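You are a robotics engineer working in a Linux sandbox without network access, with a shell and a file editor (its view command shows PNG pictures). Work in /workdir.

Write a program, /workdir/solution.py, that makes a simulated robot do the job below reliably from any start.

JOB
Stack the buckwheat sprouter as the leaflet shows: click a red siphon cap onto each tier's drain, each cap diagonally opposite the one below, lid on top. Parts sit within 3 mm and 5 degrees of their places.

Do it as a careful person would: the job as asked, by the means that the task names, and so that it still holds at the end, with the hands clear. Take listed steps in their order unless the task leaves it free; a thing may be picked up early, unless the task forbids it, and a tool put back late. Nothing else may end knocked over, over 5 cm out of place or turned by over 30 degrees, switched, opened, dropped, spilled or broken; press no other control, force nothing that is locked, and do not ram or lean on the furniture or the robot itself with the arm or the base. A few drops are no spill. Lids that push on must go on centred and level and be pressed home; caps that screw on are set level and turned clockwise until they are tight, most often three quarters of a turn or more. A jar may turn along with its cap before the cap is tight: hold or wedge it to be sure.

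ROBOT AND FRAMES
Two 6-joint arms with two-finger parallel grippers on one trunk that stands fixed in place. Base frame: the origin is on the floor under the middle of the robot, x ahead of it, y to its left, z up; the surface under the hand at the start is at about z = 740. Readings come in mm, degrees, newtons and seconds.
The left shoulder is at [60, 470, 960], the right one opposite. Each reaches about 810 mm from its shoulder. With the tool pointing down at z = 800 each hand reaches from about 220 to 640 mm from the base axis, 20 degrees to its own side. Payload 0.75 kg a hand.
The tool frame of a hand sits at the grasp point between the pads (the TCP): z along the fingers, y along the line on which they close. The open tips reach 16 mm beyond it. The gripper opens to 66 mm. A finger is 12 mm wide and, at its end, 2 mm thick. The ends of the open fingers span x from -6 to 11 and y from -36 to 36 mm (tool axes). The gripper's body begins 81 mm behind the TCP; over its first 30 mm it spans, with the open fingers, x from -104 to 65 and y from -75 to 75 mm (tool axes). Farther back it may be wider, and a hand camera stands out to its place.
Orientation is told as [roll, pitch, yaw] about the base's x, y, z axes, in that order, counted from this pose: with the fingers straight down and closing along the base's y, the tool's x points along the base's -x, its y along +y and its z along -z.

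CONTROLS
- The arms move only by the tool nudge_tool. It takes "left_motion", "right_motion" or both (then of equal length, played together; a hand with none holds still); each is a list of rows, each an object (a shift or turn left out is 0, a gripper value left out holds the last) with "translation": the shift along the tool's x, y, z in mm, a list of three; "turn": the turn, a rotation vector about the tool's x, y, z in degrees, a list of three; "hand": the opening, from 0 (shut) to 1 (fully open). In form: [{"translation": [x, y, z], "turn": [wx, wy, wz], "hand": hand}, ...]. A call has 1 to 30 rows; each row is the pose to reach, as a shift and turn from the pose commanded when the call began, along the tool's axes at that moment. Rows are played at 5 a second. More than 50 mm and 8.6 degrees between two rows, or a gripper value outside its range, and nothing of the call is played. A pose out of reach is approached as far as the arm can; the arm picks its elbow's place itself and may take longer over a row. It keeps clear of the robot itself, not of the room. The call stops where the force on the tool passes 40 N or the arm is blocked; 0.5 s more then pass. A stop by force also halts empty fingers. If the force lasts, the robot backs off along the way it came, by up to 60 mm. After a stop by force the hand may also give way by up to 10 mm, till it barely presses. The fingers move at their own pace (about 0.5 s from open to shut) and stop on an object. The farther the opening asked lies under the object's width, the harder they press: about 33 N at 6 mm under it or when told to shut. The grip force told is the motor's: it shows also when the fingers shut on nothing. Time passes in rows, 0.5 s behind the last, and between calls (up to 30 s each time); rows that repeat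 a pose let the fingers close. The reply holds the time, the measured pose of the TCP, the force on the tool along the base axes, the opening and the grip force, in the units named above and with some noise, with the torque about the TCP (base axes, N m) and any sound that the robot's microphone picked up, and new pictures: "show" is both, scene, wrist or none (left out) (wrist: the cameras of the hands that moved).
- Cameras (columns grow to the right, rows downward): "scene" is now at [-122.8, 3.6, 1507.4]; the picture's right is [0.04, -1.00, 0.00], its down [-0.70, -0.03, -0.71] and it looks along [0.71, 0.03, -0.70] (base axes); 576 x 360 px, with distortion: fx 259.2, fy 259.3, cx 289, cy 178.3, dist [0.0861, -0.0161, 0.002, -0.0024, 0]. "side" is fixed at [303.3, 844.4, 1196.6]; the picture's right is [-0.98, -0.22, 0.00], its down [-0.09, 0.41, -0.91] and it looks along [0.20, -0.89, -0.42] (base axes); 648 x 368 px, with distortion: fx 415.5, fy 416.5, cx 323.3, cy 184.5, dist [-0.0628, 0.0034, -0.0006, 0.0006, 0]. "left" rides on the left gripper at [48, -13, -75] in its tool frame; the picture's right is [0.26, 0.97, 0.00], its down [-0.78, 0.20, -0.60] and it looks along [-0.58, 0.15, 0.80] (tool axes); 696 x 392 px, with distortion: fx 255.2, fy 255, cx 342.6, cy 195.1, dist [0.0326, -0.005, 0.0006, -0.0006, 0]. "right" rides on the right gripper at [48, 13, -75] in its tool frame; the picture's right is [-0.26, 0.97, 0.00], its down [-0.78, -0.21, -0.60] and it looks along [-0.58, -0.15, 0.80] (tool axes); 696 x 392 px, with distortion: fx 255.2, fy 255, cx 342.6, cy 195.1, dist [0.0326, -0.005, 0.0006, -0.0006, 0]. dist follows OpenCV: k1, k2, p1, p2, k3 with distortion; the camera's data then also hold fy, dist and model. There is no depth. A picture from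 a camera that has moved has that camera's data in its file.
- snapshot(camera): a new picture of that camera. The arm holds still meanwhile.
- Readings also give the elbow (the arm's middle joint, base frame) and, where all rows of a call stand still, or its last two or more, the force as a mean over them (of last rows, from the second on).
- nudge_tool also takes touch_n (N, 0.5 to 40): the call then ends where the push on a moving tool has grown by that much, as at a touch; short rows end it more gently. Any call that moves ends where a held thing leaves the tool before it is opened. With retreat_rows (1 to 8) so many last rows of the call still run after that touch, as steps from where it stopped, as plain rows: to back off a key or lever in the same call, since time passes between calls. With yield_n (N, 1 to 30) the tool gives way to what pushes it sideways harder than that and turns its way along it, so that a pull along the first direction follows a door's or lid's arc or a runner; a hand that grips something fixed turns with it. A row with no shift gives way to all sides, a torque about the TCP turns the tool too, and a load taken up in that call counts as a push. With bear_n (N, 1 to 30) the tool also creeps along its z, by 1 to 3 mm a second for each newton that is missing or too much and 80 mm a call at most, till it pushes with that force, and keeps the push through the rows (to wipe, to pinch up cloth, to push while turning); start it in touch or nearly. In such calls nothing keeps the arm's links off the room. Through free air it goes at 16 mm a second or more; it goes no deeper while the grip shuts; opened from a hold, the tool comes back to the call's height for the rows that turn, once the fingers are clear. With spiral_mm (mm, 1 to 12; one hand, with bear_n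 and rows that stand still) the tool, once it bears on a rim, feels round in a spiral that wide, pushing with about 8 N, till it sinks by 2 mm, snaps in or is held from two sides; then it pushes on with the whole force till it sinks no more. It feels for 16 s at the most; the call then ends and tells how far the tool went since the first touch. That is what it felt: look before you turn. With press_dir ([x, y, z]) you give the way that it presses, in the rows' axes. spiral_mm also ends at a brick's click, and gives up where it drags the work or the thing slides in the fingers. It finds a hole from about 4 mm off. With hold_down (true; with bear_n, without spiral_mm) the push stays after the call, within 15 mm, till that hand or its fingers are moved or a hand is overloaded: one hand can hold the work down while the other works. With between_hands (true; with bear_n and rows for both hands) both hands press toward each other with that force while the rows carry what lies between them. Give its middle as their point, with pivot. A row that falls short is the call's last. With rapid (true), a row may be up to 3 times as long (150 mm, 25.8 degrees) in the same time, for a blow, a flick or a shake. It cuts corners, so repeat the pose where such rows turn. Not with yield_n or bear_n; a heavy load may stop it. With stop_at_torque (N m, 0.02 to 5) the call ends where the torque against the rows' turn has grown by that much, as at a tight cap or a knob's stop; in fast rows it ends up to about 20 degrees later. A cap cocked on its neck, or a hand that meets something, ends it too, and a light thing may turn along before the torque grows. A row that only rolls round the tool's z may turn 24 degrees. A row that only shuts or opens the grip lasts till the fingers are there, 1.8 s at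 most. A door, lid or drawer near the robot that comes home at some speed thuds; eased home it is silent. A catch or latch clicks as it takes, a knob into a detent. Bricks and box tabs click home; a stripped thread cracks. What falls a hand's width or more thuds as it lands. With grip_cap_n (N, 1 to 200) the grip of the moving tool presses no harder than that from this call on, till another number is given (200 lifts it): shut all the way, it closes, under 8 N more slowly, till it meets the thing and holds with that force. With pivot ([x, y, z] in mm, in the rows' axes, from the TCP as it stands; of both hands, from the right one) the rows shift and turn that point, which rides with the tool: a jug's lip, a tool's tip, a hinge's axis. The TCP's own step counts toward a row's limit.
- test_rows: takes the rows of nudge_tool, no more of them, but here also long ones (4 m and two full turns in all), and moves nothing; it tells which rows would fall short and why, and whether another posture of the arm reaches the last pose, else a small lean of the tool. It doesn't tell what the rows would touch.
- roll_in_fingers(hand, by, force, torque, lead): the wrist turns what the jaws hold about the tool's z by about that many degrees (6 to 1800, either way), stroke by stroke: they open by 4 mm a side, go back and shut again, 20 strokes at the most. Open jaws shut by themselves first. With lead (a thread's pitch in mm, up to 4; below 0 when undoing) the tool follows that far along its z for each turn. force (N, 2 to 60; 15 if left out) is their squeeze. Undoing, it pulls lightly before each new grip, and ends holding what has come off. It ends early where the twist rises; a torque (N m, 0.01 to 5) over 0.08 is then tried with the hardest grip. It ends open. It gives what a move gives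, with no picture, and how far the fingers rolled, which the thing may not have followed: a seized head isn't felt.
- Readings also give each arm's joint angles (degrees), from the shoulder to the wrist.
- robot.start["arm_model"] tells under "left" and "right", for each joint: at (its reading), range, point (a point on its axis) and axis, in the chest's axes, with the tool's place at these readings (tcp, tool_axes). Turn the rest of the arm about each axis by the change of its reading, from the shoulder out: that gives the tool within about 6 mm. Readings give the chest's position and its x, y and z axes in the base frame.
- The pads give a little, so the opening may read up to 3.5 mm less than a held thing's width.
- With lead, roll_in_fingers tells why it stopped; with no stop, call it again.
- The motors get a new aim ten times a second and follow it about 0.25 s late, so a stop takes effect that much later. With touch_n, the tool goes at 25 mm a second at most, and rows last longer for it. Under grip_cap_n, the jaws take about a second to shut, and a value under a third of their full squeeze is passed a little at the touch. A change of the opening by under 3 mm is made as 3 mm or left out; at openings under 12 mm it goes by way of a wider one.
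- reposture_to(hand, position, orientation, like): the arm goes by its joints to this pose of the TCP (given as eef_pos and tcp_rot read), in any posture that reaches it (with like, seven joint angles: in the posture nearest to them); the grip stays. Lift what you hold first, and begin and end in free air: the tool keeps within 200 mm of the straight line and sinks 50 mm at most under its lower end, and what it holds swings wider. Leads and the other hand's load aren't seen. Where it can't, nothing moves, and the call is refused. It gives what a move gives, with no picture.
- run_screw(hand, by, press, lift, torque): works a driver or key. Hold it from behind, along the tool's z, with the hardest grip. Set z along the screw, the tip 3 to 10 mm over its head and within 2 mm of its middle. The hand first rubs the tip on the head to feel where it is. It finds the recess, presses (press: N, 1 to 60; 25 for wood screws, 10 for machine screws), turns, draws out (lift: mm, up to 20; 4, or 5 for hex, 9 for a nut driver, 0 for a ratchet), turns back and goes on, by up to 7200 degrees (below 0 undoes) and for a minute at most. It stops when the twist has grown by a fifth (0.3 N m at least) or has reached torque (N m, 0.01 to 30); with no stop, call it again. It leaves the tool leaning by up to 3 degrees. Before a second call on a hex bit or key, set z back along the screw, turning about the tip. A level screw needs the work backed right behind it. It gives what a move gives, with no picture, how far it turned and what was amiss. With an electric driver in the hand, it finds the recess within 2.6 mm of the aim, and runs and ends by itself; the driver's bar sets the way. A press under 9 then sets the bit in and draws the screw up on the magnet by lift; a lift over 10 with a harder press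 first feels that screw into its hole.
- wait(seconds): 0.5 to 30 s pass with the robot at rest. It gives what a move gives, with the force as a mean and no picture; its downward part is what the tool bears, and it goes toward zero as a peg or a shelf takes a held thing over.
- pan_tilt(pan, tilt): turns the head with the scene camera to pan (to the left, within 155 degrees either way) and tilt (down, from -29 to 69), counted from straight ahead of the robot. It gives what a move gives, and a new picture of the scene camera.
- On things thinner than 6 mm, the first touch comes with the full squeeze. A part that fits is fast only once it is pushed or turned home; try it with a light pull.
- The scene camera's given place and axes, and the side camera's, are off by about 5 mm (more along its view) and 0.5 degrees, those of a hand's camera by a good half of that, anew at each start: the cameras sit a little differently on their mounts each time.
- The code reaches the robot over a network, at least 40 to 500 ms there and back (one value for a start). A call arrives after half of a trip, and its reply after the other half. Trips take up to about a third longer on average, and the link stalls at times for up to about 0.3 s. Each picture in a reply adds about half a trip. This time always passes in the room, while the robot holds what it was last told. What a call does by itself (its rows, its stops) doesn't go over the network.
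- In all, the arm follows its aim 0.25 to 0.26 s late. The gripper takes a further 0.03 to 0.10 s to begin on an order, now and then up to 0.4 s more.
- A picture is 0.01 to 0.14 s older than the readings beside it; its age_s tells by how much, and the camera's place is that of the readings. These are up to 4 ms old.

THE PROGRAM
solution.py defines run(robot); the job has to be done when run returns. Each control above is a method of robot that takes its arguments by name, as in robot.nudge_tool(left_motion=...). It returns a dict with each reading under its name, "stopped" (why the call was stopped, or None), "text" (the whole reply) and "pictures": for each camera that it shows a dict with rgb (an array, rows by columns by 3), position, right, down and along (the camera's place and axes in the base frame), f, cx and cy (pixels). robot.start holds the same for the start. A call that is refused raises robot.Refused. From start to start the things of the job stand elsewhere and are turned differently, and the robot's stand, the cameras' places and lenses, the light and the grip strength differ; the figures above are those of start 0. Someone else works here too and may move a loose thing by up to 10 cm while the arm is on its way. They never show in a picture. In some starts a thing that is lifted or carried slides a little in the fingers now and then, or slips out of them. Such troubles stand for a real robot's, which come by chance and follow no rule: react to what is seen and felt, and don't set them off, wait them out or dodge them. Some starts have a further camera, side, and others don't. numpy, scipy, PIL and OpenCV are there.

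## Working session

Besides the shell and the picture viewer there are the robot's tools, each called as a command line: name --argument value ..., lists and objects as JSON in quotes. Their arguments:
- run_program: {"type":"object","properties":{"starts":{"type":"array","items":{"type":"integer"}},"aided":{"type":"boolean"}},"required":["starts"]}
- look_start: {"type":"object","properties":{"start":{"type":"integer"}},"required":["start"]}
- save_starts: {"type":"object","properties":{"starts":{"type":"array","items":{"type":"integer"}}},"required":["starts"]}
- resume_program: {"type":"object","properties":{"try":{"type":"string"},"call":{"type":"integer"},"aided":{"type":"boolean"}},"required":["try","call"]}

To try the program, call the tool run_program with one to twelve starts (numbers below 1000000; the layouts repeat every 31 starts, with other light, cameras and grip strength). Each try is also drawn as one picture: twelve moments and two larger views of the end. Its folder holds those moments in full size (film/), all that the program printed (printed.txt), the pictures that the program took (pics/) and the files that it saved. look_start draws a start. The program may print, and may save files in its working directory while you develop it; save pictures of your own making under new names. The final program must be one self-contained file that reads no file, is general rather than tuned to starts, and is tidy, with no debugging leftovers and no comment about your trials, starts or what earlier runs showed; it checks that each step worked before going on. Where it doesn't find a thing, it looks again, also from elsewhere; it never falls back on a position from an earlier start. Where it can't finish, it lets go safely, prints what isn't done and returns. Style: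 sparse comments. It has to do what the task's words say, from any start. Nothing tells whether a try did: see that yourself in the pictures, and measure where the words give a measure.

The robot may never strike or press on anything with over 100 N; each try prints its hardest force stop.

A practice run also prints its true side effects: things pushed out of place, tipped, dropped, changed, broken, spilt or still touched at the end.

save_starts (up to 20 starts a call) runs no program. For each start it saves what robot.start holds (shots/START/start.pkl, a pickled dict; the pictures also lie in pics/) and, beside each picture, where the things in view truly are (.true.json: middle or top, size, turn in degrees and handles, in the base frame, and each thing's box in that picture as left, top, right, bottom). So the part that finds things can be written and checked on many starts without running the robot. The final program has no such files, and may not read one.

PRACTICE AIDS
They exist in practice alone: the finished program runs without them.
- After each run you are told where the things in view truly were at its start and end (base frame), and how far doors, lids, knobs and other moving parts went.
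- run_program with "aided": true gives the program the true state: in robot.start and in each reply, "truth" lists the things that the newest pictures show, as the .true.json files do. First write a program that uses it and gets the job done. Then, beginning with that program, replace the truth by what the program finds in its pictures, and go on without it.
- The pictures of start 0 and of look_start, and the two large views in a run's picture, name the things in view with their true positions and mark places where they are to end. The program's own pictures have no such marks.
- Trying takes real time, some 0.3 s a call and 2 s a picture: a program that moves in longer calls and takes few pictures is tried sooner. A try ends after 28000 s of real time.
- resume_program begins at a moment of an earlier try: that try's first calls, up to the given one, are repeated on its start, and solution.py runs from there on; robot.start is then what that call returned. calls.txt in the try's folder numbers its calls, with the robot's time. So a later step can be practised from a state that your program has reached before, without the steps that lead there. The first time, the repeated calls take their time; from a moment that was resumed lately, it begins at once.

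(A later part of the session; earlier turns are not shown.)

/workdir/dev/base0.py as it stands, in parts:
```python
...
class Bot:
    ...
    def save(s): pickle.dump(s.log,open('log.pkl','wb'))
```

```bash
cd /workdir/runs/004_start0; ls . pics; head -c 7000 printed.txt
```

```text
.:
calls.txt
film
film.png
log.pkl
pics
printed.txt
solution.py

pics:
000_left.json
000_left.png
000_right.json
000_right.png
000_scene.json
000_scene.png
000_side.json
000_side.png
002_right.json
002_right.png
005_left.json
005_left.png
007_left.json
007_left.png
009_left.json
009_left.png
011_left.json
011_left.png
014_left.json
014_left.png
016_left.json
016_left.png
018_left.json
018_left.png
021_left.json
021_left.png
075_left.json
075_left.png
077_scene.json
077_scene.png
move[ 380 -330  950] t 2.5 [378.5, -330.0, 943.6] [0.1, 1.1, -0.1] F [7.4, 2.4, -0.1] o 66.0 0.0 None
taken
move[600  60 920] t 6.1 [598.0, 64.3, 917.0] [0.3, -28.8, -9.6] F [-5.8, 4.8, 1.0] o 66.0 0.1 None
move[680  60 900] t 7.4 [600.3, 62.5, 921.5] [-0.1, -29.8, -9.7] F [-5.3, 4.6, -0.2] o 66.0 0.1 None
move[680 -30 900] t 8.7 [600.5, 62.5, 921.0] [0.0, -29.8, -9.7] F [-3.7, 3.3, 0.3] o 66.0 0.0 None
move[500   0 860] t 10.0 [592.7, 61.5, 914.6] [-0.1, -27.6, -9.3] F [-3.8, 3.0, 1.2] o 66.0 0.1 None
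move[480 260 900] t 12.8 [480.0, 254.5, 886.5] [0.0, 0.3, 0.0] F [7.8, -4.3, -1.7] o 66.0 0.1 None
move[480 260 830] t 14.3 [480.6, 260.0, 850.2] [-0.7, -1.0, -0.1] F [2.1, -1.4, 3.2] o 66.0 0.1 None
t: 14.3
left_eef_pos: [480.6, 260.0, 850.2]
left_tcp_rot: [-0.7, -1.0, -0.1]
left_ft_force: [2.1, -1.4, 3.2]
left_torque: [0.11, 0.12, -0.01]
left_opening: 66.0
left_gripper_force: 0.1
left_joint angles: [26.4, 29.9, 0.0, 88.1, 0.2, 60.9, 26.2]
left_elbow: [240.0, 379.9, 1190.9]
right_eef_pos: [378.3, -331.4, 943.9]
right_tcp_rot: [0.2, 0.9, -0.2]
right_ft_force: [3.8, 0.9, -0.6]
right_torque: [-0.09, 0.08, 0.01]
right_opening: 66.0
right_gripper_force: 0.0
right_joint angles: [23.2, 2.4, 0.0, 109.9, 0.6, 68.5, 23.1]
right_elbow: [126.0, -442.0, 1256.8]
left joints allow a turn about the tool's z of: [200.0, -150.0]
chest position: [-0.0, 0.1, 960.0]
chest axes: [[1.0, 0.0, 0.0], [0.0, 1.0, 0.0], [0.0, 0.0, 1.0]]
head pan, tilt: [2.5, 44.4]
dict_keys(['stopped', 'text', 't', 'left_eef_pos', 'left_tcp_rot', 'left_ft_force', 'left_torque', 'left_opening', 'left_gripper_force', 'left_joint angles', 'left_elbow', 'right_eef_pos', 'right_tcp_rot', 'right_ft_force', 'right_torque', 'right_opening', 'right_gripper_force', 'right_joint angles', 'right_elbow', "left joints allow a turn about the tool's z of", 'chest position', 'chest axes', 'head pan, tilt', 'truth', 'pictures'])
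move[424 260 830] t 16.6 [422.6, 263.6, 816.0] [0.7, 1.6, 0.1] F [7.9, -3.7, -2.4] o 0.0 24.9 None
move[540 260 830] t 19.1 [539.6, 259.3, 840.3] [-0.7, -1.0, 0.0] F [-10.3, 3.3, -0.3] o 19.9 0.0 None
rel[1, 0, 0] t 20.4 [540.3, 259.5, 841.1] [-0.7, -1.0, -0.1] F [-10.2, 4.3, -1.0] o 19.9 0.0 None
rel[1, 0, 0] t 21.3 [541.7, 259.1, 841.1] [-0.7, -1.0, -0.1] F [-10.6, 5.1, -0.7] o 19.9 0.0 None
rel[1, 0, 0] t 22.2 [542.4, 258.8, 840.5] [-0.7, -1.0, -0.1] F [-9.9, 4.2, -0.3] o 19.9 0.0 None
rel[1, 0, 0] t 23.2 [543.6, 258.2, 841.8] [-0.7, -1.0, -0.1] F [-10.5, 4.7, -0.4] o 19.9 0.1 None
rel[1, 0, 0] t 24.1 [544.8, 257.5, 842.5] [-0.7, -1.0, -0.1] F [-9.8, 4.2, 0.2] o 19.9 0.1 None
rel[1, 0, 0] t 25.1 [545.0, 257.4, 842.2] [-0.7, -1.0, -0.1] F [-9.5, 3.9, 0.8] o 19.9 0.0 None
rel[-1, 0, 0] t 26.0 [545.1, 257.4, 842.3] [-0.7, -1.1, -0.1] F [-8.3, 4.9, 0.1] o 19.9 0.1 None
rel[-1, 0, 0] t 26.9 [545.2, 257.4, 842.3] [-0.7, -1.1, -0.1] F [-2.2, 1.0, 2.0] o 19.9 0.0 None
rel[-1, 0, 0] t 27.9 [544.5, 257.9, 840.9] [-0.7, -1.0, -0.1] F [4.8, -3.2, 1.7] o 19.9 0.1 None
rel[-1, 0, 0] t 28.8 [544.3, 258.0, 840.6] [-0.7, -0.9, -0.1] F [5.5, -2.2, 0.9] o 19.9 0.0 None
rel[-1, 0, 0] t 29.7 [543.3, 258.0, 839.2] [-0.6, -0.8, -0.1] F [6.4, -2.0, 2.1] o 19.9 0.0 None
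rel[-1, 0, 0] t 30.7 [541.8, 259.0, 836.9] [-0.5, -0.6, -0.1] F [6.3, -2.8, 1.1] o 19.9 0.0 None
rel[-1, 0, 0] t 31.6 [540.7, 258.9, 836.1] [-0.5, -0.5, -0.1] F [7.5, -2.6, 1.1] o 19.9 0.1 None
rel[-1, 0, 0] t 32.6 [539.1, 259.1, 833.8] [-0.4, -0.2, -0.1] F [7.7, -3.4, -0.7] o 19.9 0.1 None
rel[0, 1, 0] t 33.5 [538.7, 259.2, 833.3] [-0.4, -0.2, -0.1] F [7.6, -3.4, 1.0] o 19.9 0.0 None
rel[0, 1, 0] t 34.4 [537.7, 259.5, 832.1] [-0.3, -0.1, -0.1] F [8.0, -2.3, 0.1] o 19.9 0.0 None
rel[0, 1, 0] t 35.4 [536.8, 259.8, 830.8] [-0.3, 0.0, -0.1] F [8.0, -3.4, -0.9] o 19.9 0.1 None
rel[0, 1, 0] t 36.3 [537.1, 260.6, 831.1] [-0.3, 0.0, -0.1] F [6.8, -2.9, -0.5] o 19.9 0.1 None
rel[0, 1, 0] t 37.2 [536.9, 261.9, 830.3] [-0.3, 0.0, -0.1] F [8.1, -3.6, 0.7] o 19.9 0.1 None
rel[0, 1, 0] t 38.2 [536.7, 262.4, 830.1] [-0.3, 0.1, -0.1] F [8.6, -4.7, -1.0] o 19.9 0.1 None
rel[0, -1, 0] t 39.1 [536.8, 262.4, 830.1] [-0.3, 0.1, -0.1] F [6.6, -2.5, -1.3] o 19.9 0.1 None
rel[0, -1, 0] t 40.0 [536.9, 262.4, 830.2] [-0.3, 0.1, -0.1] F [0.1, -0.1, -1.3] o 19.9 0.0 None
rel[0, -1, 0] t 41.0 [537.0, 262.4, 830.5] [-0.3, 0.0, -0.1] F [-0.5, 1.0, -1.2] o 19.9 0.0 None
rel[0, -1, 0] t 41.9 [536.8, 262.0, 830.7] [-0.3, 0.0, -0.1] F [-5.5, 2.5, -2.0] o 19.9 0.1 None
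rel[0, -1, 0] t 42.9 [536.2, 260.4, 831.0] [-0.3, 0.1, -0.1] F [-3.5, 2.5, -2.0] o 19.9 0.2 None
rel[0, -1, 0] t 43.8 [536.2, 259.9, 831.3] [-0.3, 0.1, -0.1] F [-3.6, 1.5, -2.6] o 19.9 0.0 None
rel[0, -1, 0] t 44.8 [536.3, 258.1, 832.4] [-0.3, 0.0, -0.1] F [-7.2, 2.8, -1.0] o 19.9 0.2 None
rel[0, -1, 0] t 45.7 [536.4, 257.6, 832.7] [-0.3, -0.1, -0.1] F [-3.2, 2.9, -0.9] o 19.9 0.1 None
rel[0, 0, 1] t 46.6 [536.4, 257.3, 832.9] [-0.4, -0.1, -0.1] F [-1.8, 0.3, -1.1] o 19.9 0.1 None
rel[0, 0, 1] t 47.6 [536.2, 257.3, 833.1] [-0.3, 0.0, -0.1] F [-2.9, 1.9, -2.2] o 19.9 0.2 None
rel[0, 0, 1] t 48.5 [535.9, 257.4, 833.3] [-0.3, 0.0, -0.1] F [-1.9, 1.5, -2.0] o 19.9 0.1 None
rel[0, 0, 1] t 49.4 [536.1, 257.2, 833.5] [-0.3, 0.0, -0.1] F [-2.0, 1.1, -2.2] o 19.9 0.0 None
rel[0, 0, 1] t 50.4 [536.2, 257.1, 833.7] [-0.3, 0.0, -0.1] F [1.2, -1.0, -2.4] o 19.9 0.1 None
rel[0, 0, 1] t 51.3 [535.6, 257.3, 834.0] [-0.2, 0.2, -0.1] F [-4.5, 1.6, -2.3] o 19.9 0.1 None
rel[0, 0, 1] t 52.2 [535.3, 257.3, 834.4] [-0.2, 0.3, -0.1] F [-3.0, 2.0, -1.0] o 19.9 0.2 None
rel[0, 0, 1] t 53.2 [535.5, 257.2, 834.8] [-0.2, 0.2, -0.1] F [-2.7, 1.4, -2.0] o 19.9 0.0 None
rel[0, 0, -1] t 54.1 [536.1, 256.9, 835.8] [-0.3, 0.1, -0.1] F [-5.2, 3.0, -2.9] o 19.9 0.1 None
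rel[0, 0, -1] t 55.0 [536.4, 256.8, 836.1] [-0.3, 0.1, -0.1] F [-3.6, 1.1, -1.9] o 19.9 0.0 None
rel[0, 0, -1] t 56.0 [536.5, 257.0, 836.6] [-0.3, 0.1, -0.1] F [-0.9, 0.5, -1.1] o 19.9 0.0 None
rel[0, 0, -1] t 56.9 [536.7, 257.0, 836.8] [-0.3, 0.0, -0.1] F [-0.9, 0.5, -0.3] o 19.9 0.1 None
rel[0, 0, -1] t 57.9 [537.0, 256.9, 836.9] [-0.3, 0.0, -0.1] F [-2.2, 0.0, -0.5] o 19.9 0.1 None
rel[0, 0, -1] t 58.8 [538.0, 256.2, 836.8] [-0.5, -0.3, -0.1] F [2.1, 0.0, 0.5] o 19.9 0.0 None
rel[0, 0, -1] t 59.7 [538.1, 255.9, 836.7] [-0.5, -0.4, -0.1] F [-0.4, 0.3, 0.3] o 19.9 0.1 None
rel[0, 0, -1] t 60.7 [538.5, 255.7, 836.7] [-0.5, -0.5, -0.1] F [1.5, -0.4, 0.7] o 19.9 0.0 None
move[454 391 810] t 63.2 [452.2, 388.5, 805.6] [-0.3, 0.6, 0.2] F [7.2, -1.8, -3.2] o 40.0 0.2 None
move[ 380  400 1000] t 65.7 [375.3, 402.4, 995.9] [0.0, 0.1, -0.1] F [-0.3, 0.8, -3.5] o 40.0 0.1 None
```

```bash
cd /workdir/runs/004_start0; head -12 calls.txt | cut -c1-300; python3 -c "
import pickle
L=pickle.load(open('log.pkl','rb'))
for t,r in L[2:9]:
    if t!='snap': print([l for l in r['text'].split('\n') if not l.startswith(('right_','chest','head'))])
print(L[3][1].keys(), L[3][1]['truth'])
"; python3 -c "
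from PIL import Image
ims=[Image.open(f'pics/{n}.png') for n in ['005_left','002_right','014_left','016_left','018_left','021_left','075_left','077_scene']]
W=Image.new('RGB',(1392,392*4))
for i,m in enumerate(ims): W.paste(m,(696*(i%2),392*(i//2)))
W.save('/tmp/a.png')
"
```

```text
1 2.5 s nudge_tool
2 2.7 s snapshot
3 6.1 s nudge_tool
4 6.3 s snapshot
5 7.4 s nudge_tool
6 7.6 s snapshot
7 8.7 s nudge_tool
8 8.9 s snapshot
9 10.0 s nudge_tool
10 10.2 s snapshot
11 12.8 s nudge_tool
12 13.0 s snapshot
['t: 6.1', 'left_eef_pos: [598.0, 64.3, 917.0]', 'left_tcp_rot: [0.3, -28.8, -9.6]', 'left_ft_force: [-5.8, 4.8, 1.0]', 'left_torque: [0.05, 0.18, 0.05]', 'left_opening: 66.0', 'left_gripper_force: 0.1', 'left_joint angles: [41.4, 63.4, 0.0, 16.8, -15.4, 75.5, 32.5]', 'left_elbow: [280.9, 274.9, 1041.0]', 'left hand out of reach, approached as far as the arm can: row 12 (row 12: the arm is stretched; short by 5.0 mm and 0.0 degrees)', "left joints allow a turn about the tool's z of: [200.0, -140.0]"]
['t: 7.4', 'left_eef_pos: [600.3, 62.5, 921.5]', 'left_tcp_rot: [-0.1, -29.8, -9.7]', 'left_ft_force: [-5.3, 4.6, -0.2]', 'left_torque: [-0.11, -0.13, 0.01]', 'left_opening: 66.0', 'left_gripper_force: 0.1', 'left_joint angles: [41.4, 64.0, 0.0, 15.0, -15.5, 75.5, 32.1]', 'left_elbow: [282.1, 274.1, 1038.0]', 'left hand out of reach, approached as far as the arm can: row 1 (row 1: the arm is stretched; short by 25.0 mm and 0.0 degrees)', "left joints allow a turn about the tool's z of: [200.0, -140.0]"]
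['t: 8.7', 'left_eef_pos: [600.5, 62.5, 921.0]', 'left_tcp_rot: [0.0, -29.8, -9.7]', 'left_ft_force: [-3.7, 3.3, 0.3]', 'left_torque: [-0.09, -0.11, 0.02]', 'left_opening: 66.0', 'left_gripper_force: 0.0', 'left_joint angles: [41.4, 64.4, 0.0, 14.3, -15.6, 75.8, 32.1]', 'left_elbow: [282.0, 273.9, 1036.0]', 'left hand out of reach, approached as far as the arm can: row 1 (row 1: the arm is stretched; short by 23.0 mm and 0.0 degrees)', "left joints allow a turn about the tool's z of: [200.0, -140.0]"]
['t: 10.0', 'left_eef_pos: [592.7, 61.5, 914.6]', 'left_tcp_rot: [-0.1, -27.6, -9.3]', 'left_ft_force: [-3.8, 3.0, 1.2]', 'left_torque: [-0.06, -0.17, -0.05]', 'left_opening: 66.0', 'left_gripper_force: 0.1', 'left_joint angles: [41.7, 64.7, 0.0, 14.2, -14.6, 77.6, 32.5]', 'left_elbow: [281.8, 272.9, 1034.1]', 'left hand out of reach, approached as far as the arm can: row 1 (row 1: the arm is stretched; short by 16.0 mm and 4.0 degrees)', "left joints allow a turn about the tool's z of: [200.0, -140.0]"]
dict_keys(['stopped', 'text', 'taken', 'truth', 'pictures']) [{'name': 'sprouting tier', 'centre': [482.0, 260.0, 763.0], 'size': [118.0, 118.0, 38.0], 'yaw': -1.0, 'tilt': 0, 'foot_top_z': [744.0, 782.0]}, {'name': 'sprouting tier', 'centre': [627.0, 283.0, 763.0], 'size': [118.0, 118.0, 38.0], 'yaw': -91.0, 'tilt': 0, 'foot_top_z': [744.0, 782.0]}, {'name': 'sprouting tier', 'centre': [593.0, -298.0, 763.0], 'size': [118.0, 118.0, 38.0], 'yaw': 168.0, 'tilt': 0, 'foot_top_z': [744.0, 782.0]}, {'name': 'sprouter lid', 'centre': [453.0, -257.0, 760.0], 'size': [118.0, 118.0, 33.0], 'yaw': -102.0, 'tilt': 0, 'foot_top_z': [744.0, 777.0]}, {'name': 'sprouter drip basin', 'centre': [483.0, -30.0, 758.0], 'size': [118.0, 118.0, 36.0], 'yaw': -3.0, 'tilt': 0, 'foot_top_z': [740.0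, 776.0]}, {'name': 'siphon cap', 'centre': [454.0, 391.0, 753.0], 'size': [16.0, 15.0, 19.0], 'yaw': -91.0, 'tilt': 0, 'foot_top_z': [744.0, 763.0]}, {'name': 'siphon cap', 'centre': [509.0, 390.0, 753.0], 'size': [16.0, 15.0, 19.0], 'yaw': -91.0, 'tilt': 0, 'foot_top_z': [744.0, 763.0]}, {'name': 'siphon cap', 'centre': [428.0, -370.0, 753.0], 'size': [16.0, 15.0, 19.0], 'yaw': -102.0, 'tilt': 0, 'foot_top_z': [744.0, 763.0]}, {'name': 'sprouter leaflet', 'centre': [820.0, 30.0, 873.0], 'size': [420.0, 193.0, 265.0], 'yaw': -90.0, 'tilt': 0, 'foot_top_z': [740.0, 1005.0]}, {'name': 'sprouter fittings tray', 'centre': [513.0, -311.0, 745.0], 'size': [260.0, 300.0, 11.0], 'yaw': -102.0, 'tilt': 0, 'foot_top_z': [740.0, 751.0]}, {'name': 'sprouter parts tray', 'centre': [552.0, 304.0, 745.0], 'size': [260.0, 300.0, 11.0], 'yaw': -91.0, 'tilt': 0, 'foot_top_z': [740.0, 751.0]}, {'name': 'brown gift box lid flap', 'centre': [315.0, -589.0, 741.0], 'handles': [[315.0, -577.0, 741.0]], 'moves': 'turns', 'axis': [1.0, 0.0, 0.0], 'pivot': [315.0, -609.0, 741.0], 'now': 0.0, 'shut_open': [90.0, 0.0]}, {'name': 'brown gift box right lid wing', 'centre': [416.0, -682.0, 741.0], 'handles': [[429.0, -671.0, 741.0]], 'moves': 'turns', 'axis': [0.0, -1.0, 0.0], 'pivot': [397.0, -685.0, 741.0], 'now': 0.0, 'shut_open': [90.0, 0.0]}, {'name': 'brown gift box lid', 'centre': [315.0, -685.0, 741.0], 'moves': 'turns', 'axis': [1.0, 0.0, 0.0], 'pivot': [315.0, -762.0, 741.0], 'now': 0.0, 'shut_open': [90.0, 0.0]}, {'name': 'brown gift box left lid wing', 'centre': [215.0, -682.0, 741.0], 'handles': [[201.0, -671.0, 741.0]], 'moves': 'turns', 'axis': [0.0, 1.0, 0.0], 'pivot': [233.0, -685.0, 741.0], 'now': 0.0, 'shut_open': [90.0, 0.0]}]
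```

View /tmp/a.png

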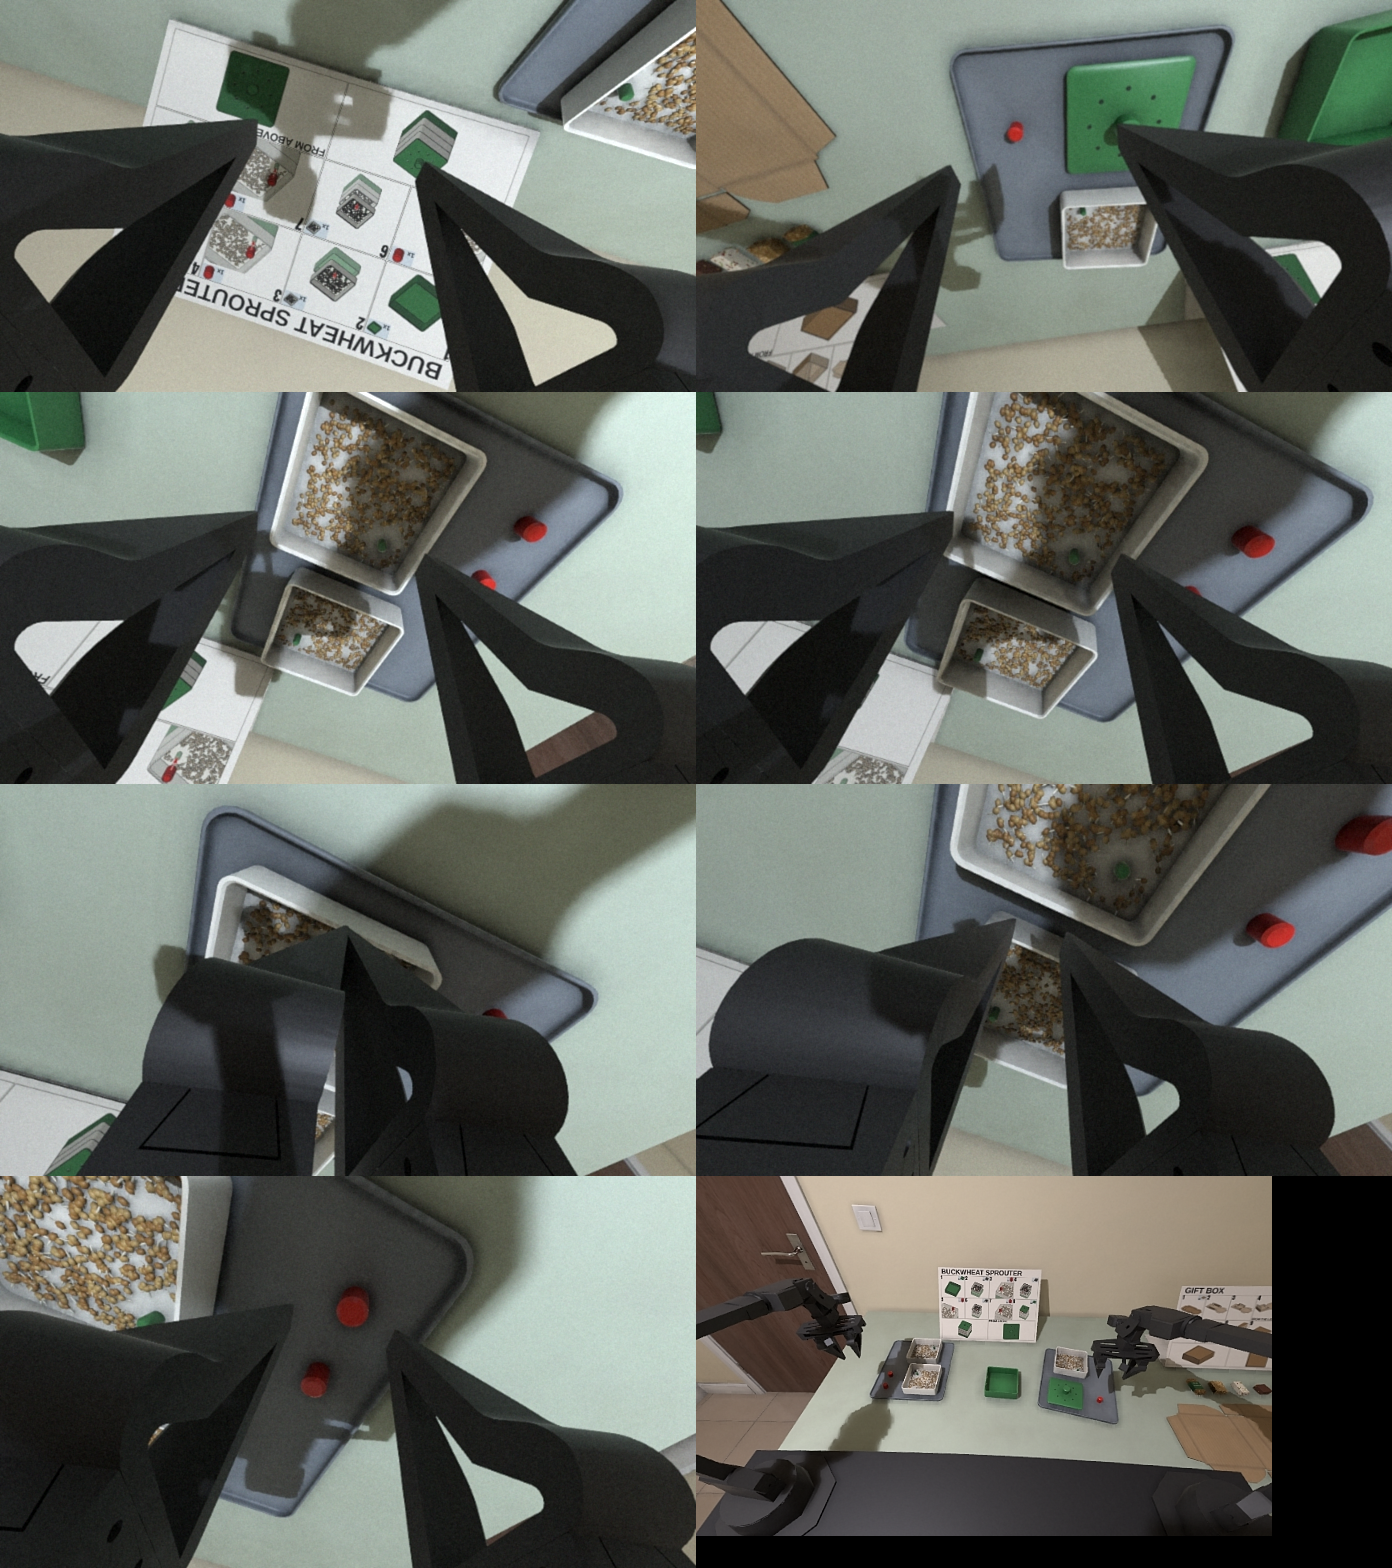

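```bash
cd /workdir; cat > dev/base1.py <<'E'
import numpy as np, cv2, pickle
from scipy.spatial.transform import Rotation as Rot
R0=np.diag([-1.,1.,-1.])
def rpy(r,p,y): return Rot.from_euler('xyz',[r,p,y],degrees=True).as_matrix()@R0
def rv(w): return Rot.from_rotvec(w,degrees=True).as_matrix()
def vr(R): return Rot.from_matrix(R).as_rotvec(degrees=True)
def T(R,p):
    M=np.eye(4); M[:3,:3]=R; M[:3,3]=p; return M
J6=[0,1,3,4,5,6]
class Kin:
    def __init__(s,start,h):
        m=start['arm_model'][h]; c=np.array(start['chest position'])
        s.at=np.array(m['at'])[J6]; s.pt=np.array(m['point'])[J6]+c; s.ax=np.array(m['axis'])[J6]
        s.ax/=np.linalg.norm(s.ax,axis=1)[:,None]
        s.range=np.array(m['range'])[J6]
        s.M=T(Rot.from_matrix(np.array(m['tool_axes']).T).as_matrix(),np.array(m['tcp'])+c)
    def fk(s,q,jac=False):
        A=np.eye(4); ax=[]; pt=[]
        Rs=rv(s.ax*(np.asarray(q)-s.at)[:,None])
        for a,p,R in zip(s.ax,s.pt,Rs):
            ax.append(A[:3,:3]@a); pt.append(A[:3,:3]@p+A[:3,3]); A=A@T(R,p-R@p)
        A=A@s.M
        if not jac: return A
        ax=np.array(ax)
        return A,np.vstack([np.radians(np.cross(ax,A[:3,3]-np.array(pt))).T,ax.T])
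    def ik(s,G,q):
        q=np.array(q,float)
        for i in range(50):
            A,J=s.fk(q,True); e=np.r_[G[:3,3]-A[:3,3],vr(G[:3,:3]@A[:3,:3].T)]
            if np.abs(e).max()<1e-3: return q
            d=np.linalg.solve(J.T@J+1e-4*np.eye(6),J.T@e); q+=d*min(1,15/np.abs(d).max())
        return None
class Bot:
    def __init__(s,robot):
        s.r=robot; s.last=robot.start; s.log=[('start',robot.start,None)]
        s.k={h:Kin(robot.start,h) for h in('left','right')}
        s.cmd={h:T(R0,s.last[h+'_eef_pos']) for h in s.k}
    def note(s,rep,tag):
        s.last={**s.last,**rep}; s.log.append((tag,{**s.last,'pictures':rep.get('pictures')},{h:c.copy() for h,c in s.cmd.items()})); return rep
    def pose(s,h): return T(rpy(*s.last[h+'_tcp_rot']),s.last[h+'_eef_pos'])
    def q(s,h): return np.array(s.last[h+'_joint angles'])[J6]
    def play(s,h,poses,hand=None,tag='play',**kw):
        Ci=np.linalg.inv(s.cmd[h]); rows=[]
        for P in poses:
            D=Ci@P; rows.append({'translation':D[:3,3].tolist(),'turn':vr(D[:3,:3]).tolist(),**({} if hand is None else {'hand':hand})})
        rep=s.r.nudge_tool(**{h+'_motion':rows},**kw); s.cmd[h]=poses[-1].copy()
        if 'reach' in rep['text'] or rep['stopped']: print(tag,rep['stopped'],[l for l in rep['text'].split('\n') if 'reach' in l])
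        return s.note(rep,tag)
    def move(s,h,p,R=None,hand=None,step=35,astep=8,hold=0,tag='move',**kw):
        C=s.cmd[h]; R=C[:3,:3] if R is None else R
        d=np.array(p,float)-C[:3,3]; w=vr(C[:3,:3].T@R)
        n=int(max(1,np.ceil(np.linalg.norm(d)/step),np.ceil(np.linalg.norm(w)/astep)))
        return s.play(h,[T(C[:3,:3]@rv(w*i/n),C[:3,3]+d*i/n) for i in list(range(1,n+1))+[n]*hold],hand,tag,**kw)
    def pr(s,h,tag):
        L=s.last
        print(tag,'t',L['t'],L[h+'_eef_pos'],L[h+'_tcp_rot'],'F',L[h+'_ft_force'],'o',L[h+'_opening'],L[h+'_gripper_force'],L['stopped'])
    def snap(s,c,tag='snap'):
        return s.note(s.r.snapshot(camera=c),tag)
    def save(s): pickle.dump(s.log,open('log.pkl','wb'))
E
cat dev/base1.py > solution.py; cat >> solution.py <<'E'
def run(robot):
    b=Bot(robot)
    try:
        for h,sg in (('left',1),('right',-1)):
            p=[380,sg*160,930]
            b.cmd[h]=T(R0,p); r=b.note(robot.reposture_to(hand=h,position=p,orientation=[0,0,0]),'repo'); b.pr(h,'repo')
            for i in range(3): b.note(robot.wait(seconds=2),'wait'); b.pr(h,'wait')
            q0=b.k[h].ik(b.cmd[h],b.q(h))
            for a in list(np.arange(0,3.01,.25))+list(np.arange(2.75,-3.01,-.25))+list(np.arange(-2.75,.01,.25)):
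                b.play(h,[b.k[h].fk(q0+a*np.array([1,1,-1,1,1,1]))],tag='sw'+h)
            for i in range(5): b.note(robot.wait(seconds=2),'sw'+h); b.pr(h,'wait')
            for i in range(5): b.play(h,[b.cmd[h]],tag='sw'+h); b.pr(h,'same')
            b.move(h,[380,sg*330,950])
    finally:
        b.save()
E
```

```text
(no output)
```

run_program --starts '[0,1]' --aided true

```text
start 0: the program ran to its end; ended at 152 s after 128 calls; force stops 0; side effects: none; picture: runs/005_start0/film.png
truly, at the start (base frame, mm): sprouting tier middle [482.0, 260.0, 763.0], turned -1.0 degrees; sprouting tier middle [627.0, 283.0, 763.0], turned -91.0 degrees; sprouting tier middle [593.0, -298.0, 763.0], turned 168.0 degrees; sprouter lid middle [453.0, -257.0, 760.0], turned -102.0 degrees; sprouter drip basin middle [483.0, -30.0, 758.0], turned -3.0 degrees; siphon cap middle [454.0, 391.0, 753.0], turned -91.0 degrees; siphon cap middle [509.0, 390.0, 753.0], turned -91.0 degrees; siphon cap middle [428.0, -370.0, 753.0], turned -102.0 degrees; sprouter fittings tray middle [513.0, -311.0, 745.0], turned -102.0 degrees; sprouter parts tray middle [552.0, 304.0, 745.0], turned -91.0 degrees
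truly, at the end (base frame, mm): sprouting tier middle [482.0, 260.0, 763.0], turned -1.0 degrees; sprouting tier middle [627.0, 283.0, 763.0], turned -91.0 degrees; sprouting tier middle [593.0, -298.0, 763.0], turned 168.0 degrees; sprouter lid middle [453.0, -257.0, 760.0], turned -102.0 degrees; sprouter drip basin middle [483.0, -30.0, 758.0], turned -3.0 degrees; siphon cap middle [454.0, 391.0, 753.0], turned -91.0 degrees; siphon cap middle [509.0, 390.0, 753.0], turned -91.0 degrees; siphon cap middle [428.0, -370.0, 753.0], turned -102.0 degrees; sprouter fittings tray middle [513.0, -311.0, 745.0], turned -102.0 degrees; sprouter parts tray middle [552.0, 304.0, 745.0], turned -91.0 degrees; brown gift box lid flap middle [315.0, -589.0, 741.0], turned to 0.0 degrees (shut 90.0, open 0.0); brown gift box right lid wing middle [416.0, -682.0, 741.0], turned to 0.0 degrees (shut 90.0, open 0.0); brown gift box lid middle [315.0, -685.0, 741.0], turned to 0.0 degrees (shut 90.0, open 0.0); brown gift box left lid wing middle [215.0, -682.0, 741.0], turned to 0.0 degrees (shut 90.0, open 0.0)
truly, parts that move: brown gift box lid flap turns from 90 (shut) to 0 (open) degrees: 0 at the start, 0 to 0 on the way, 0 at the end; brown gift box right lid wing turns from 90 (shut) to 0 (open) degrees: 0 at the start, 0 to 0 on the way, 0 at the end; brown gift box lid turns from 90 (shut) to 0 (open) degrees: 0 at the start, 0 to 0 on the way, 0 at the end; brown gift box left lid wing turns from 90 (shut) to 0 (open) degrees: 0 at the start, 0 to 0 on the way, 0 at the end
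repo t 1.2 [380.0, 161.7, 929.6] [0.3, 0.4, -0.1] F [1.7, -1.4, 3.3] o 66.0 0.2 None
wait t 4.0 [380.1, 161.6, 927.9] [0.3, 0.4, -0.1] F [2.4, -0.4, 2.8] o 66.0 0.0 None
wait t 6.7 [379.8, 161.8, 927.2] [0.3, 0.5, -0.1] F [1.3, 0.8, 2.2] o 66.0 0.1 None
wait t 9.4 [379.6, 161.5, 926.6] [0.4, 0.5, -0.1] F [0.6, 0.0, 2.3] o 66.0 0.0 None
wait t 58.6 [379.1, 163.2, 923.9] [0.5, 0.5, 0.0] F [-4.4, 5.0, -2.0] o 66.0 0.0 None
wait t 61.3 [379.3, 162.4, 924.1] [0.4, 0.5, 0.0] F [-3.4, 3.3, -0.7] o 66.0 0.0 None
wait t 64.1 [379.3, 162.2, 924.1] [0.4, 0.5, 0.0] F [-3.0, 3.5, -0.2] o 66.0 0.2 None
wait t 66.8 [379.3, 162.0, 924.1] [0.4, 0.5, 0.0] F [-2.3, 2.9, 0.1] o 66.0 0.0 None
wait t 69.5 [379.4, 162.2, 924.2] [0.4, 0.5, 0.0] F [-1.9, 1.9, 0.9] o 66.0 0.0 None
same t 70.5 [379.4, 162.2, 924.1] [0.4, 0.5, 0.0] F [-1.9, 2.0, 0.1] o 66.0 0.0 None
same t 71.4 [379.4, 162.2, 924.1] [0.5, 0.5, 0.0] F [-1.9, 2.3, 0.8] o 66.0 0.0 None
same t 72.3 [379.4, 162.1, 924.0] [0.5, 0.5, 0.0] F [-1.7, 0.9, -0.3] o 66.0 0.1 None
same t 73.3 [379.4, 162.1, 924.0] [0.5, 0.5, 0.0] F [-1.4, 0.9, -0.1] o 66.0 0.0 None
same t 74.2 [379.3, 162.1, 923.9] [0.5, 0.5, 0.0] F [-1.2, 1.5, -0.6] o 66.0 0.0 None
repo t 77.2 [377.7, -159.8, 912.7] [-1.7, 1.8, 0.0] F [6.6, 5.6, -0.7] o 66.0 0.2 None
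wait t 80.0 [377.9, -160.7, 912.4] [-1.7, 1.8, -0.1] F [5.6, 6.4, -0.7] o 66.0 0.0 None
wait t 82.7 [377.8, -161.0, 912.7] [-1.6, 1.7, -0.1] F [4.8, 5.4, -0.2] o 66.0 0.1 None
wait t 85.4 [377.8, -161.5, 912.8] [-1.6, 1.7, -0.1] F [4.4, 4.8, -1.2] o 66.0 0.1 None
wait t 134.7 [379.4, -162.8, 924.9] [-0.5, 0.4, 0.3] F [-4.1, -4.1, -1.0] o 66.0 0.1 None
wait t 137.4 [379.4, -162.4, 925.1] [-0.5, 0.4, 0.3] F [-4.2, -3.5, -0.3] o 66.0 0.1 None
wait t 140.2 [379.4, -162.1, 925.1] [-0.5, 0.4, 0.3] F [-3.8, -4.1, -1.4] o 66.0 0.0 None
wait t 142.9 [379.4, -162.0, 925.0] [-0.5, 0.4, 0.3] F [-3.9, -3.0, -0.2] o 66.0 0.2 None
wait t 145.7 [379.5, -161.9, 924.9] [-0.5, 0.4, 0.3] F [-3.0, -3.4, -0.5] o 66.0 0.0 None
same t 146.6 [379.5, -161.9, 924.9] [-0.5, 0.4, 0.3] F [-2.3, -2.4, -0.2] o 66.0 0.1 None
same t 147.6 [379.5, -161.8, 924.8] [-0.5, 0.4, 0.3] F [-2.1, -1.6, 0.1] o 66.0 0.0 None
same t 148.5 [379.4, -161.8, 924.8] [-0.5, 0.4, 0.3] F [-2.2, -2.0, 0.6] o 66.0 0.2 None
same t 149.4 [379.4, -161.8, 924.7] [-0.5, 0.4, 0.3] F [-1.4, -1.8, 0.6] o 66.0 0.0 None
same t 150.4 [379.4, -161.8, 924.6] [-0.5, 0.5, 0.3] F [-2.9, -1.7, 0.6] o 66.0 0.0 None

start 1: the program ran to its end; ended at 151 s after 128 calls; force stops 0; side effects: none; picture: runs/005_start1/film.png
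truly, at the start (base frame, mm): sprouting tier middle [466.0, 230.0, 763.0], turned -6.0 degrees; sprouting tier middle [613.0, 239.0, 763.0], turned -96.0 degrees; sprouting tier middle [614.0, -256.0, 763.0], turned 180.0 degrees; sprouter lid middle [469.0, -245.0, 760.0], turned -90.0 degrees; sprouter drip basin middle [528.0, -13.0, 758.0], turned -135.0 degrees; siphon cap middle [451.0, 363.0, 753.0], turned -96.0 degrees; siphon cap middle [505.0, 357.0, 753.0], turned -96.0 degrees; siphon cap middle [469.0, -360.0, 753.0], turned -90.0 degrees; sprouter parts tray middle [541.0, 267.0, 745.0], turned -96.0 degrees; sprouter fittings tray middle [539.0, -286.0, 745.0], turned -90.0 degrees
truly, at the end (base frame, mm): sprouting tier middle [466.0, 230.0, 763.0], turned -6.0 degrees; sprouting tier middle [613.0, 239.0, 763.0], turned -96.0 degrees; sprouting tier middle [614.0, -256.0, 763.0], turned 180.0 degrees; sprouter lid middle [469.0, -245.0, 760.0], turned -90.0 degrees; sprouter drip basin middle [528.0, -13.0, 758.0], turned -135.0 degrees; siphon cap middle [451.0, 363.0, 753.0], turned -96.0 degrees; siphon cap middle [505.0, 357.0, 753.0], turned -96.0 degrees; siphon cap middle [469.0, -360.0, 753.0], turned -90.0 degrees; sprouter fittings tray middle [539.0, -286.0, 745.0], turned -90.0 degrees; sprouter parts tray middle [541.0, 267.0, 745.0], turned -96.0 degrees; brown gift box lid flap middle [315.0, -639.0, 741.0], turned to 0.0 degrees (shut 90.0, open 0.0); brown gift box right lid wing middle [416.0, -732.0, 741.0], turned to 0.0 degrees (shut 90.0, open 0.0)
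truly, parts that move: brown gift box lid flap turns from 90 (shut) to 0 (open) degrees: 0 at the start, 0 to 0 on the way, 0 at the end; brown gift box right lid wing turns from 90 (shut) to 0 (open) degrees: 0 at the start, 0 to 0 on the way, 0 at the end
repo t 1.1 [380.5, 161.8, 930.1] [0.1, 0.1, 0.3] F [0.8, -1.4, 3.4] o 65.9 0.1 None
wait t 3.8 [380.2, 161.7, 928.3] [0.2, 0.1, 0.2] F [0.8, -0.2, 2.6] o 65.9 0.0 None
wait t 6.5 [380.0, 161.8, 927.6] [0.3, 0.2, 0.2] F [0.3, 0.0, 2.5] o 65.9 0.1 None
wait t 9.2 [379.7, 161.9, 926.9] [0.3, 0.2, 0.2] F [-0.8, 1.4, 1.8] o 65.9 0.0 None
wait t 57.9 [379.2, 163.4, 925.5] [0.7, 0.1, 0.1] F [-4.2, 4.9, -0.6] o 65.9 0.1 None
wait t 60.6 [378.8, 162.4, 925.2] [0.7, 0.6, 0.2] F [-4.4, 5.3, 0.8] o 65.9 0.0 None
wait t 63.3 [379.1, 162.0, 925.3] [0.7, 0.6, 0.1] F [-3.9, 3.5, -1.0] o 65.9 0.0 None
wait t 66.1 [379.0, 161.8, 925.3] [0.7, 0.6, 0.1] F [-2.5, 3.5, -0.4] o 65.9 0.1 None
wait t 68.8 [379.1, 161.6, 925.2] [0.7, 0.6, 0.1] F [-2.4, 3.4, -0.9] o 65.9 0.0 None
same t 69.7 [379.1, 161.6, 925.2] [0.7, 0.6, 0.1] F [-2.7, 3.3, -0.2] o 65.9 0.0 None
same t 70.6 [379.1, 161.5, 925.1] [0.7, 0.6, 0.1] F [-2.6, 2.2, 0.4] o 65.9 0.1 None
same t 71.6 [379.2, 161.5, 925.1] [0.7, 0.6, 0.1] F [-2.8, 2.7, -0.1] o 65.9 0.1 None
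same t 72.5 [379.2, 161.5, 925.0] [0.7, 0.6, 0.1] F [-2.9, 2.6, 0.1] o 65.9 0.1 None
same t 73.4 [379.2, 161.4, 925.0] [0.7, 0.6, 0.1] F [-2.0, 2.9, 0.0] o 65.9 0.1 None
repo t 76.4 [378.7, -158.8, 929.4] [-0.2, 0.3, -0.2] F [1.7, 1.7, 3.3] o 65.9 0.1 None
wait t 79.1 [378.7, -159.4, 927.3] [-0.2, 0.3, -0.2] F [0.4, 1.1, 2.7] o 65.9 0.1 None
wait t 81.8 [378.6, -159.7, 926.5] [-0.3, 0.4, -0.2] F [0.2, 0.7, 2.6] o 65.9 0.0 None
wait t 84.5 [378.3, -160.1, 925.9] [-0.4, 0.4, -0.2] F [0.4, 0.4, 1.7] o 65.9 0.0 None
wait t 133.1 [378.7, -163.1, 925.3] [-0.5, 0.6, 0.0] F [-6.5, -5.8, -0.5] o 65.9 0.1 None
wait t 135.8 [378.9, -162.6, 925.5] [-0.5, 0.6, 0.0] F [-4.2, -4.1, -1.3] o 65.9 0.1 None
wait t 138.6 [378.9, -162.2, 925.4] [-0.4, 0.6, 0.0] F [-3.5, -4.5, -0.8] o 65.9 0.0 None
wait t 141.5 [378.9, -161.9, 925.4] [-0.4, 0.6, 0.1] F [-2.4, -3.6, -0.4] o 65.9 0.0 None
wait t 144.2 [379.0, -161.7, 925.3] [-0.4, 0.6, 0.1] F [-3.2, -3.5, 0.9] o 65.9 0.2 None
same t 145.1 [379.0, -161.7, 925.3] [-0.4, 0.6, 0.1] F [-2.3, -1.6, -0.4] o 65.9 0.1 None
same t 146.1 [378.9, -161.6, 925.6] [-0.4, 0.6, 0.1] F [-3.3, -3.2, -0.6] o 65.9 0.1 None
same t 147.0 [378.9, -161.6, 925.5] [-0.4, 0.6, 0.1] F [-2.2, -2.6, 1.2] o 65.9 0.1 None
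same t 147.9 [378.9, -161.5, 925.5] [-0.4, 0.6, 0.1] F [-1.3, -2.1, 0.4] o 65.9 0.0 None
same t 148.8 [378.9, -161.5, 925.4] [-0.5, 0.6, 0.1] F [-2.1, -0.9, -0.5] o 65.9 0.1 None
```

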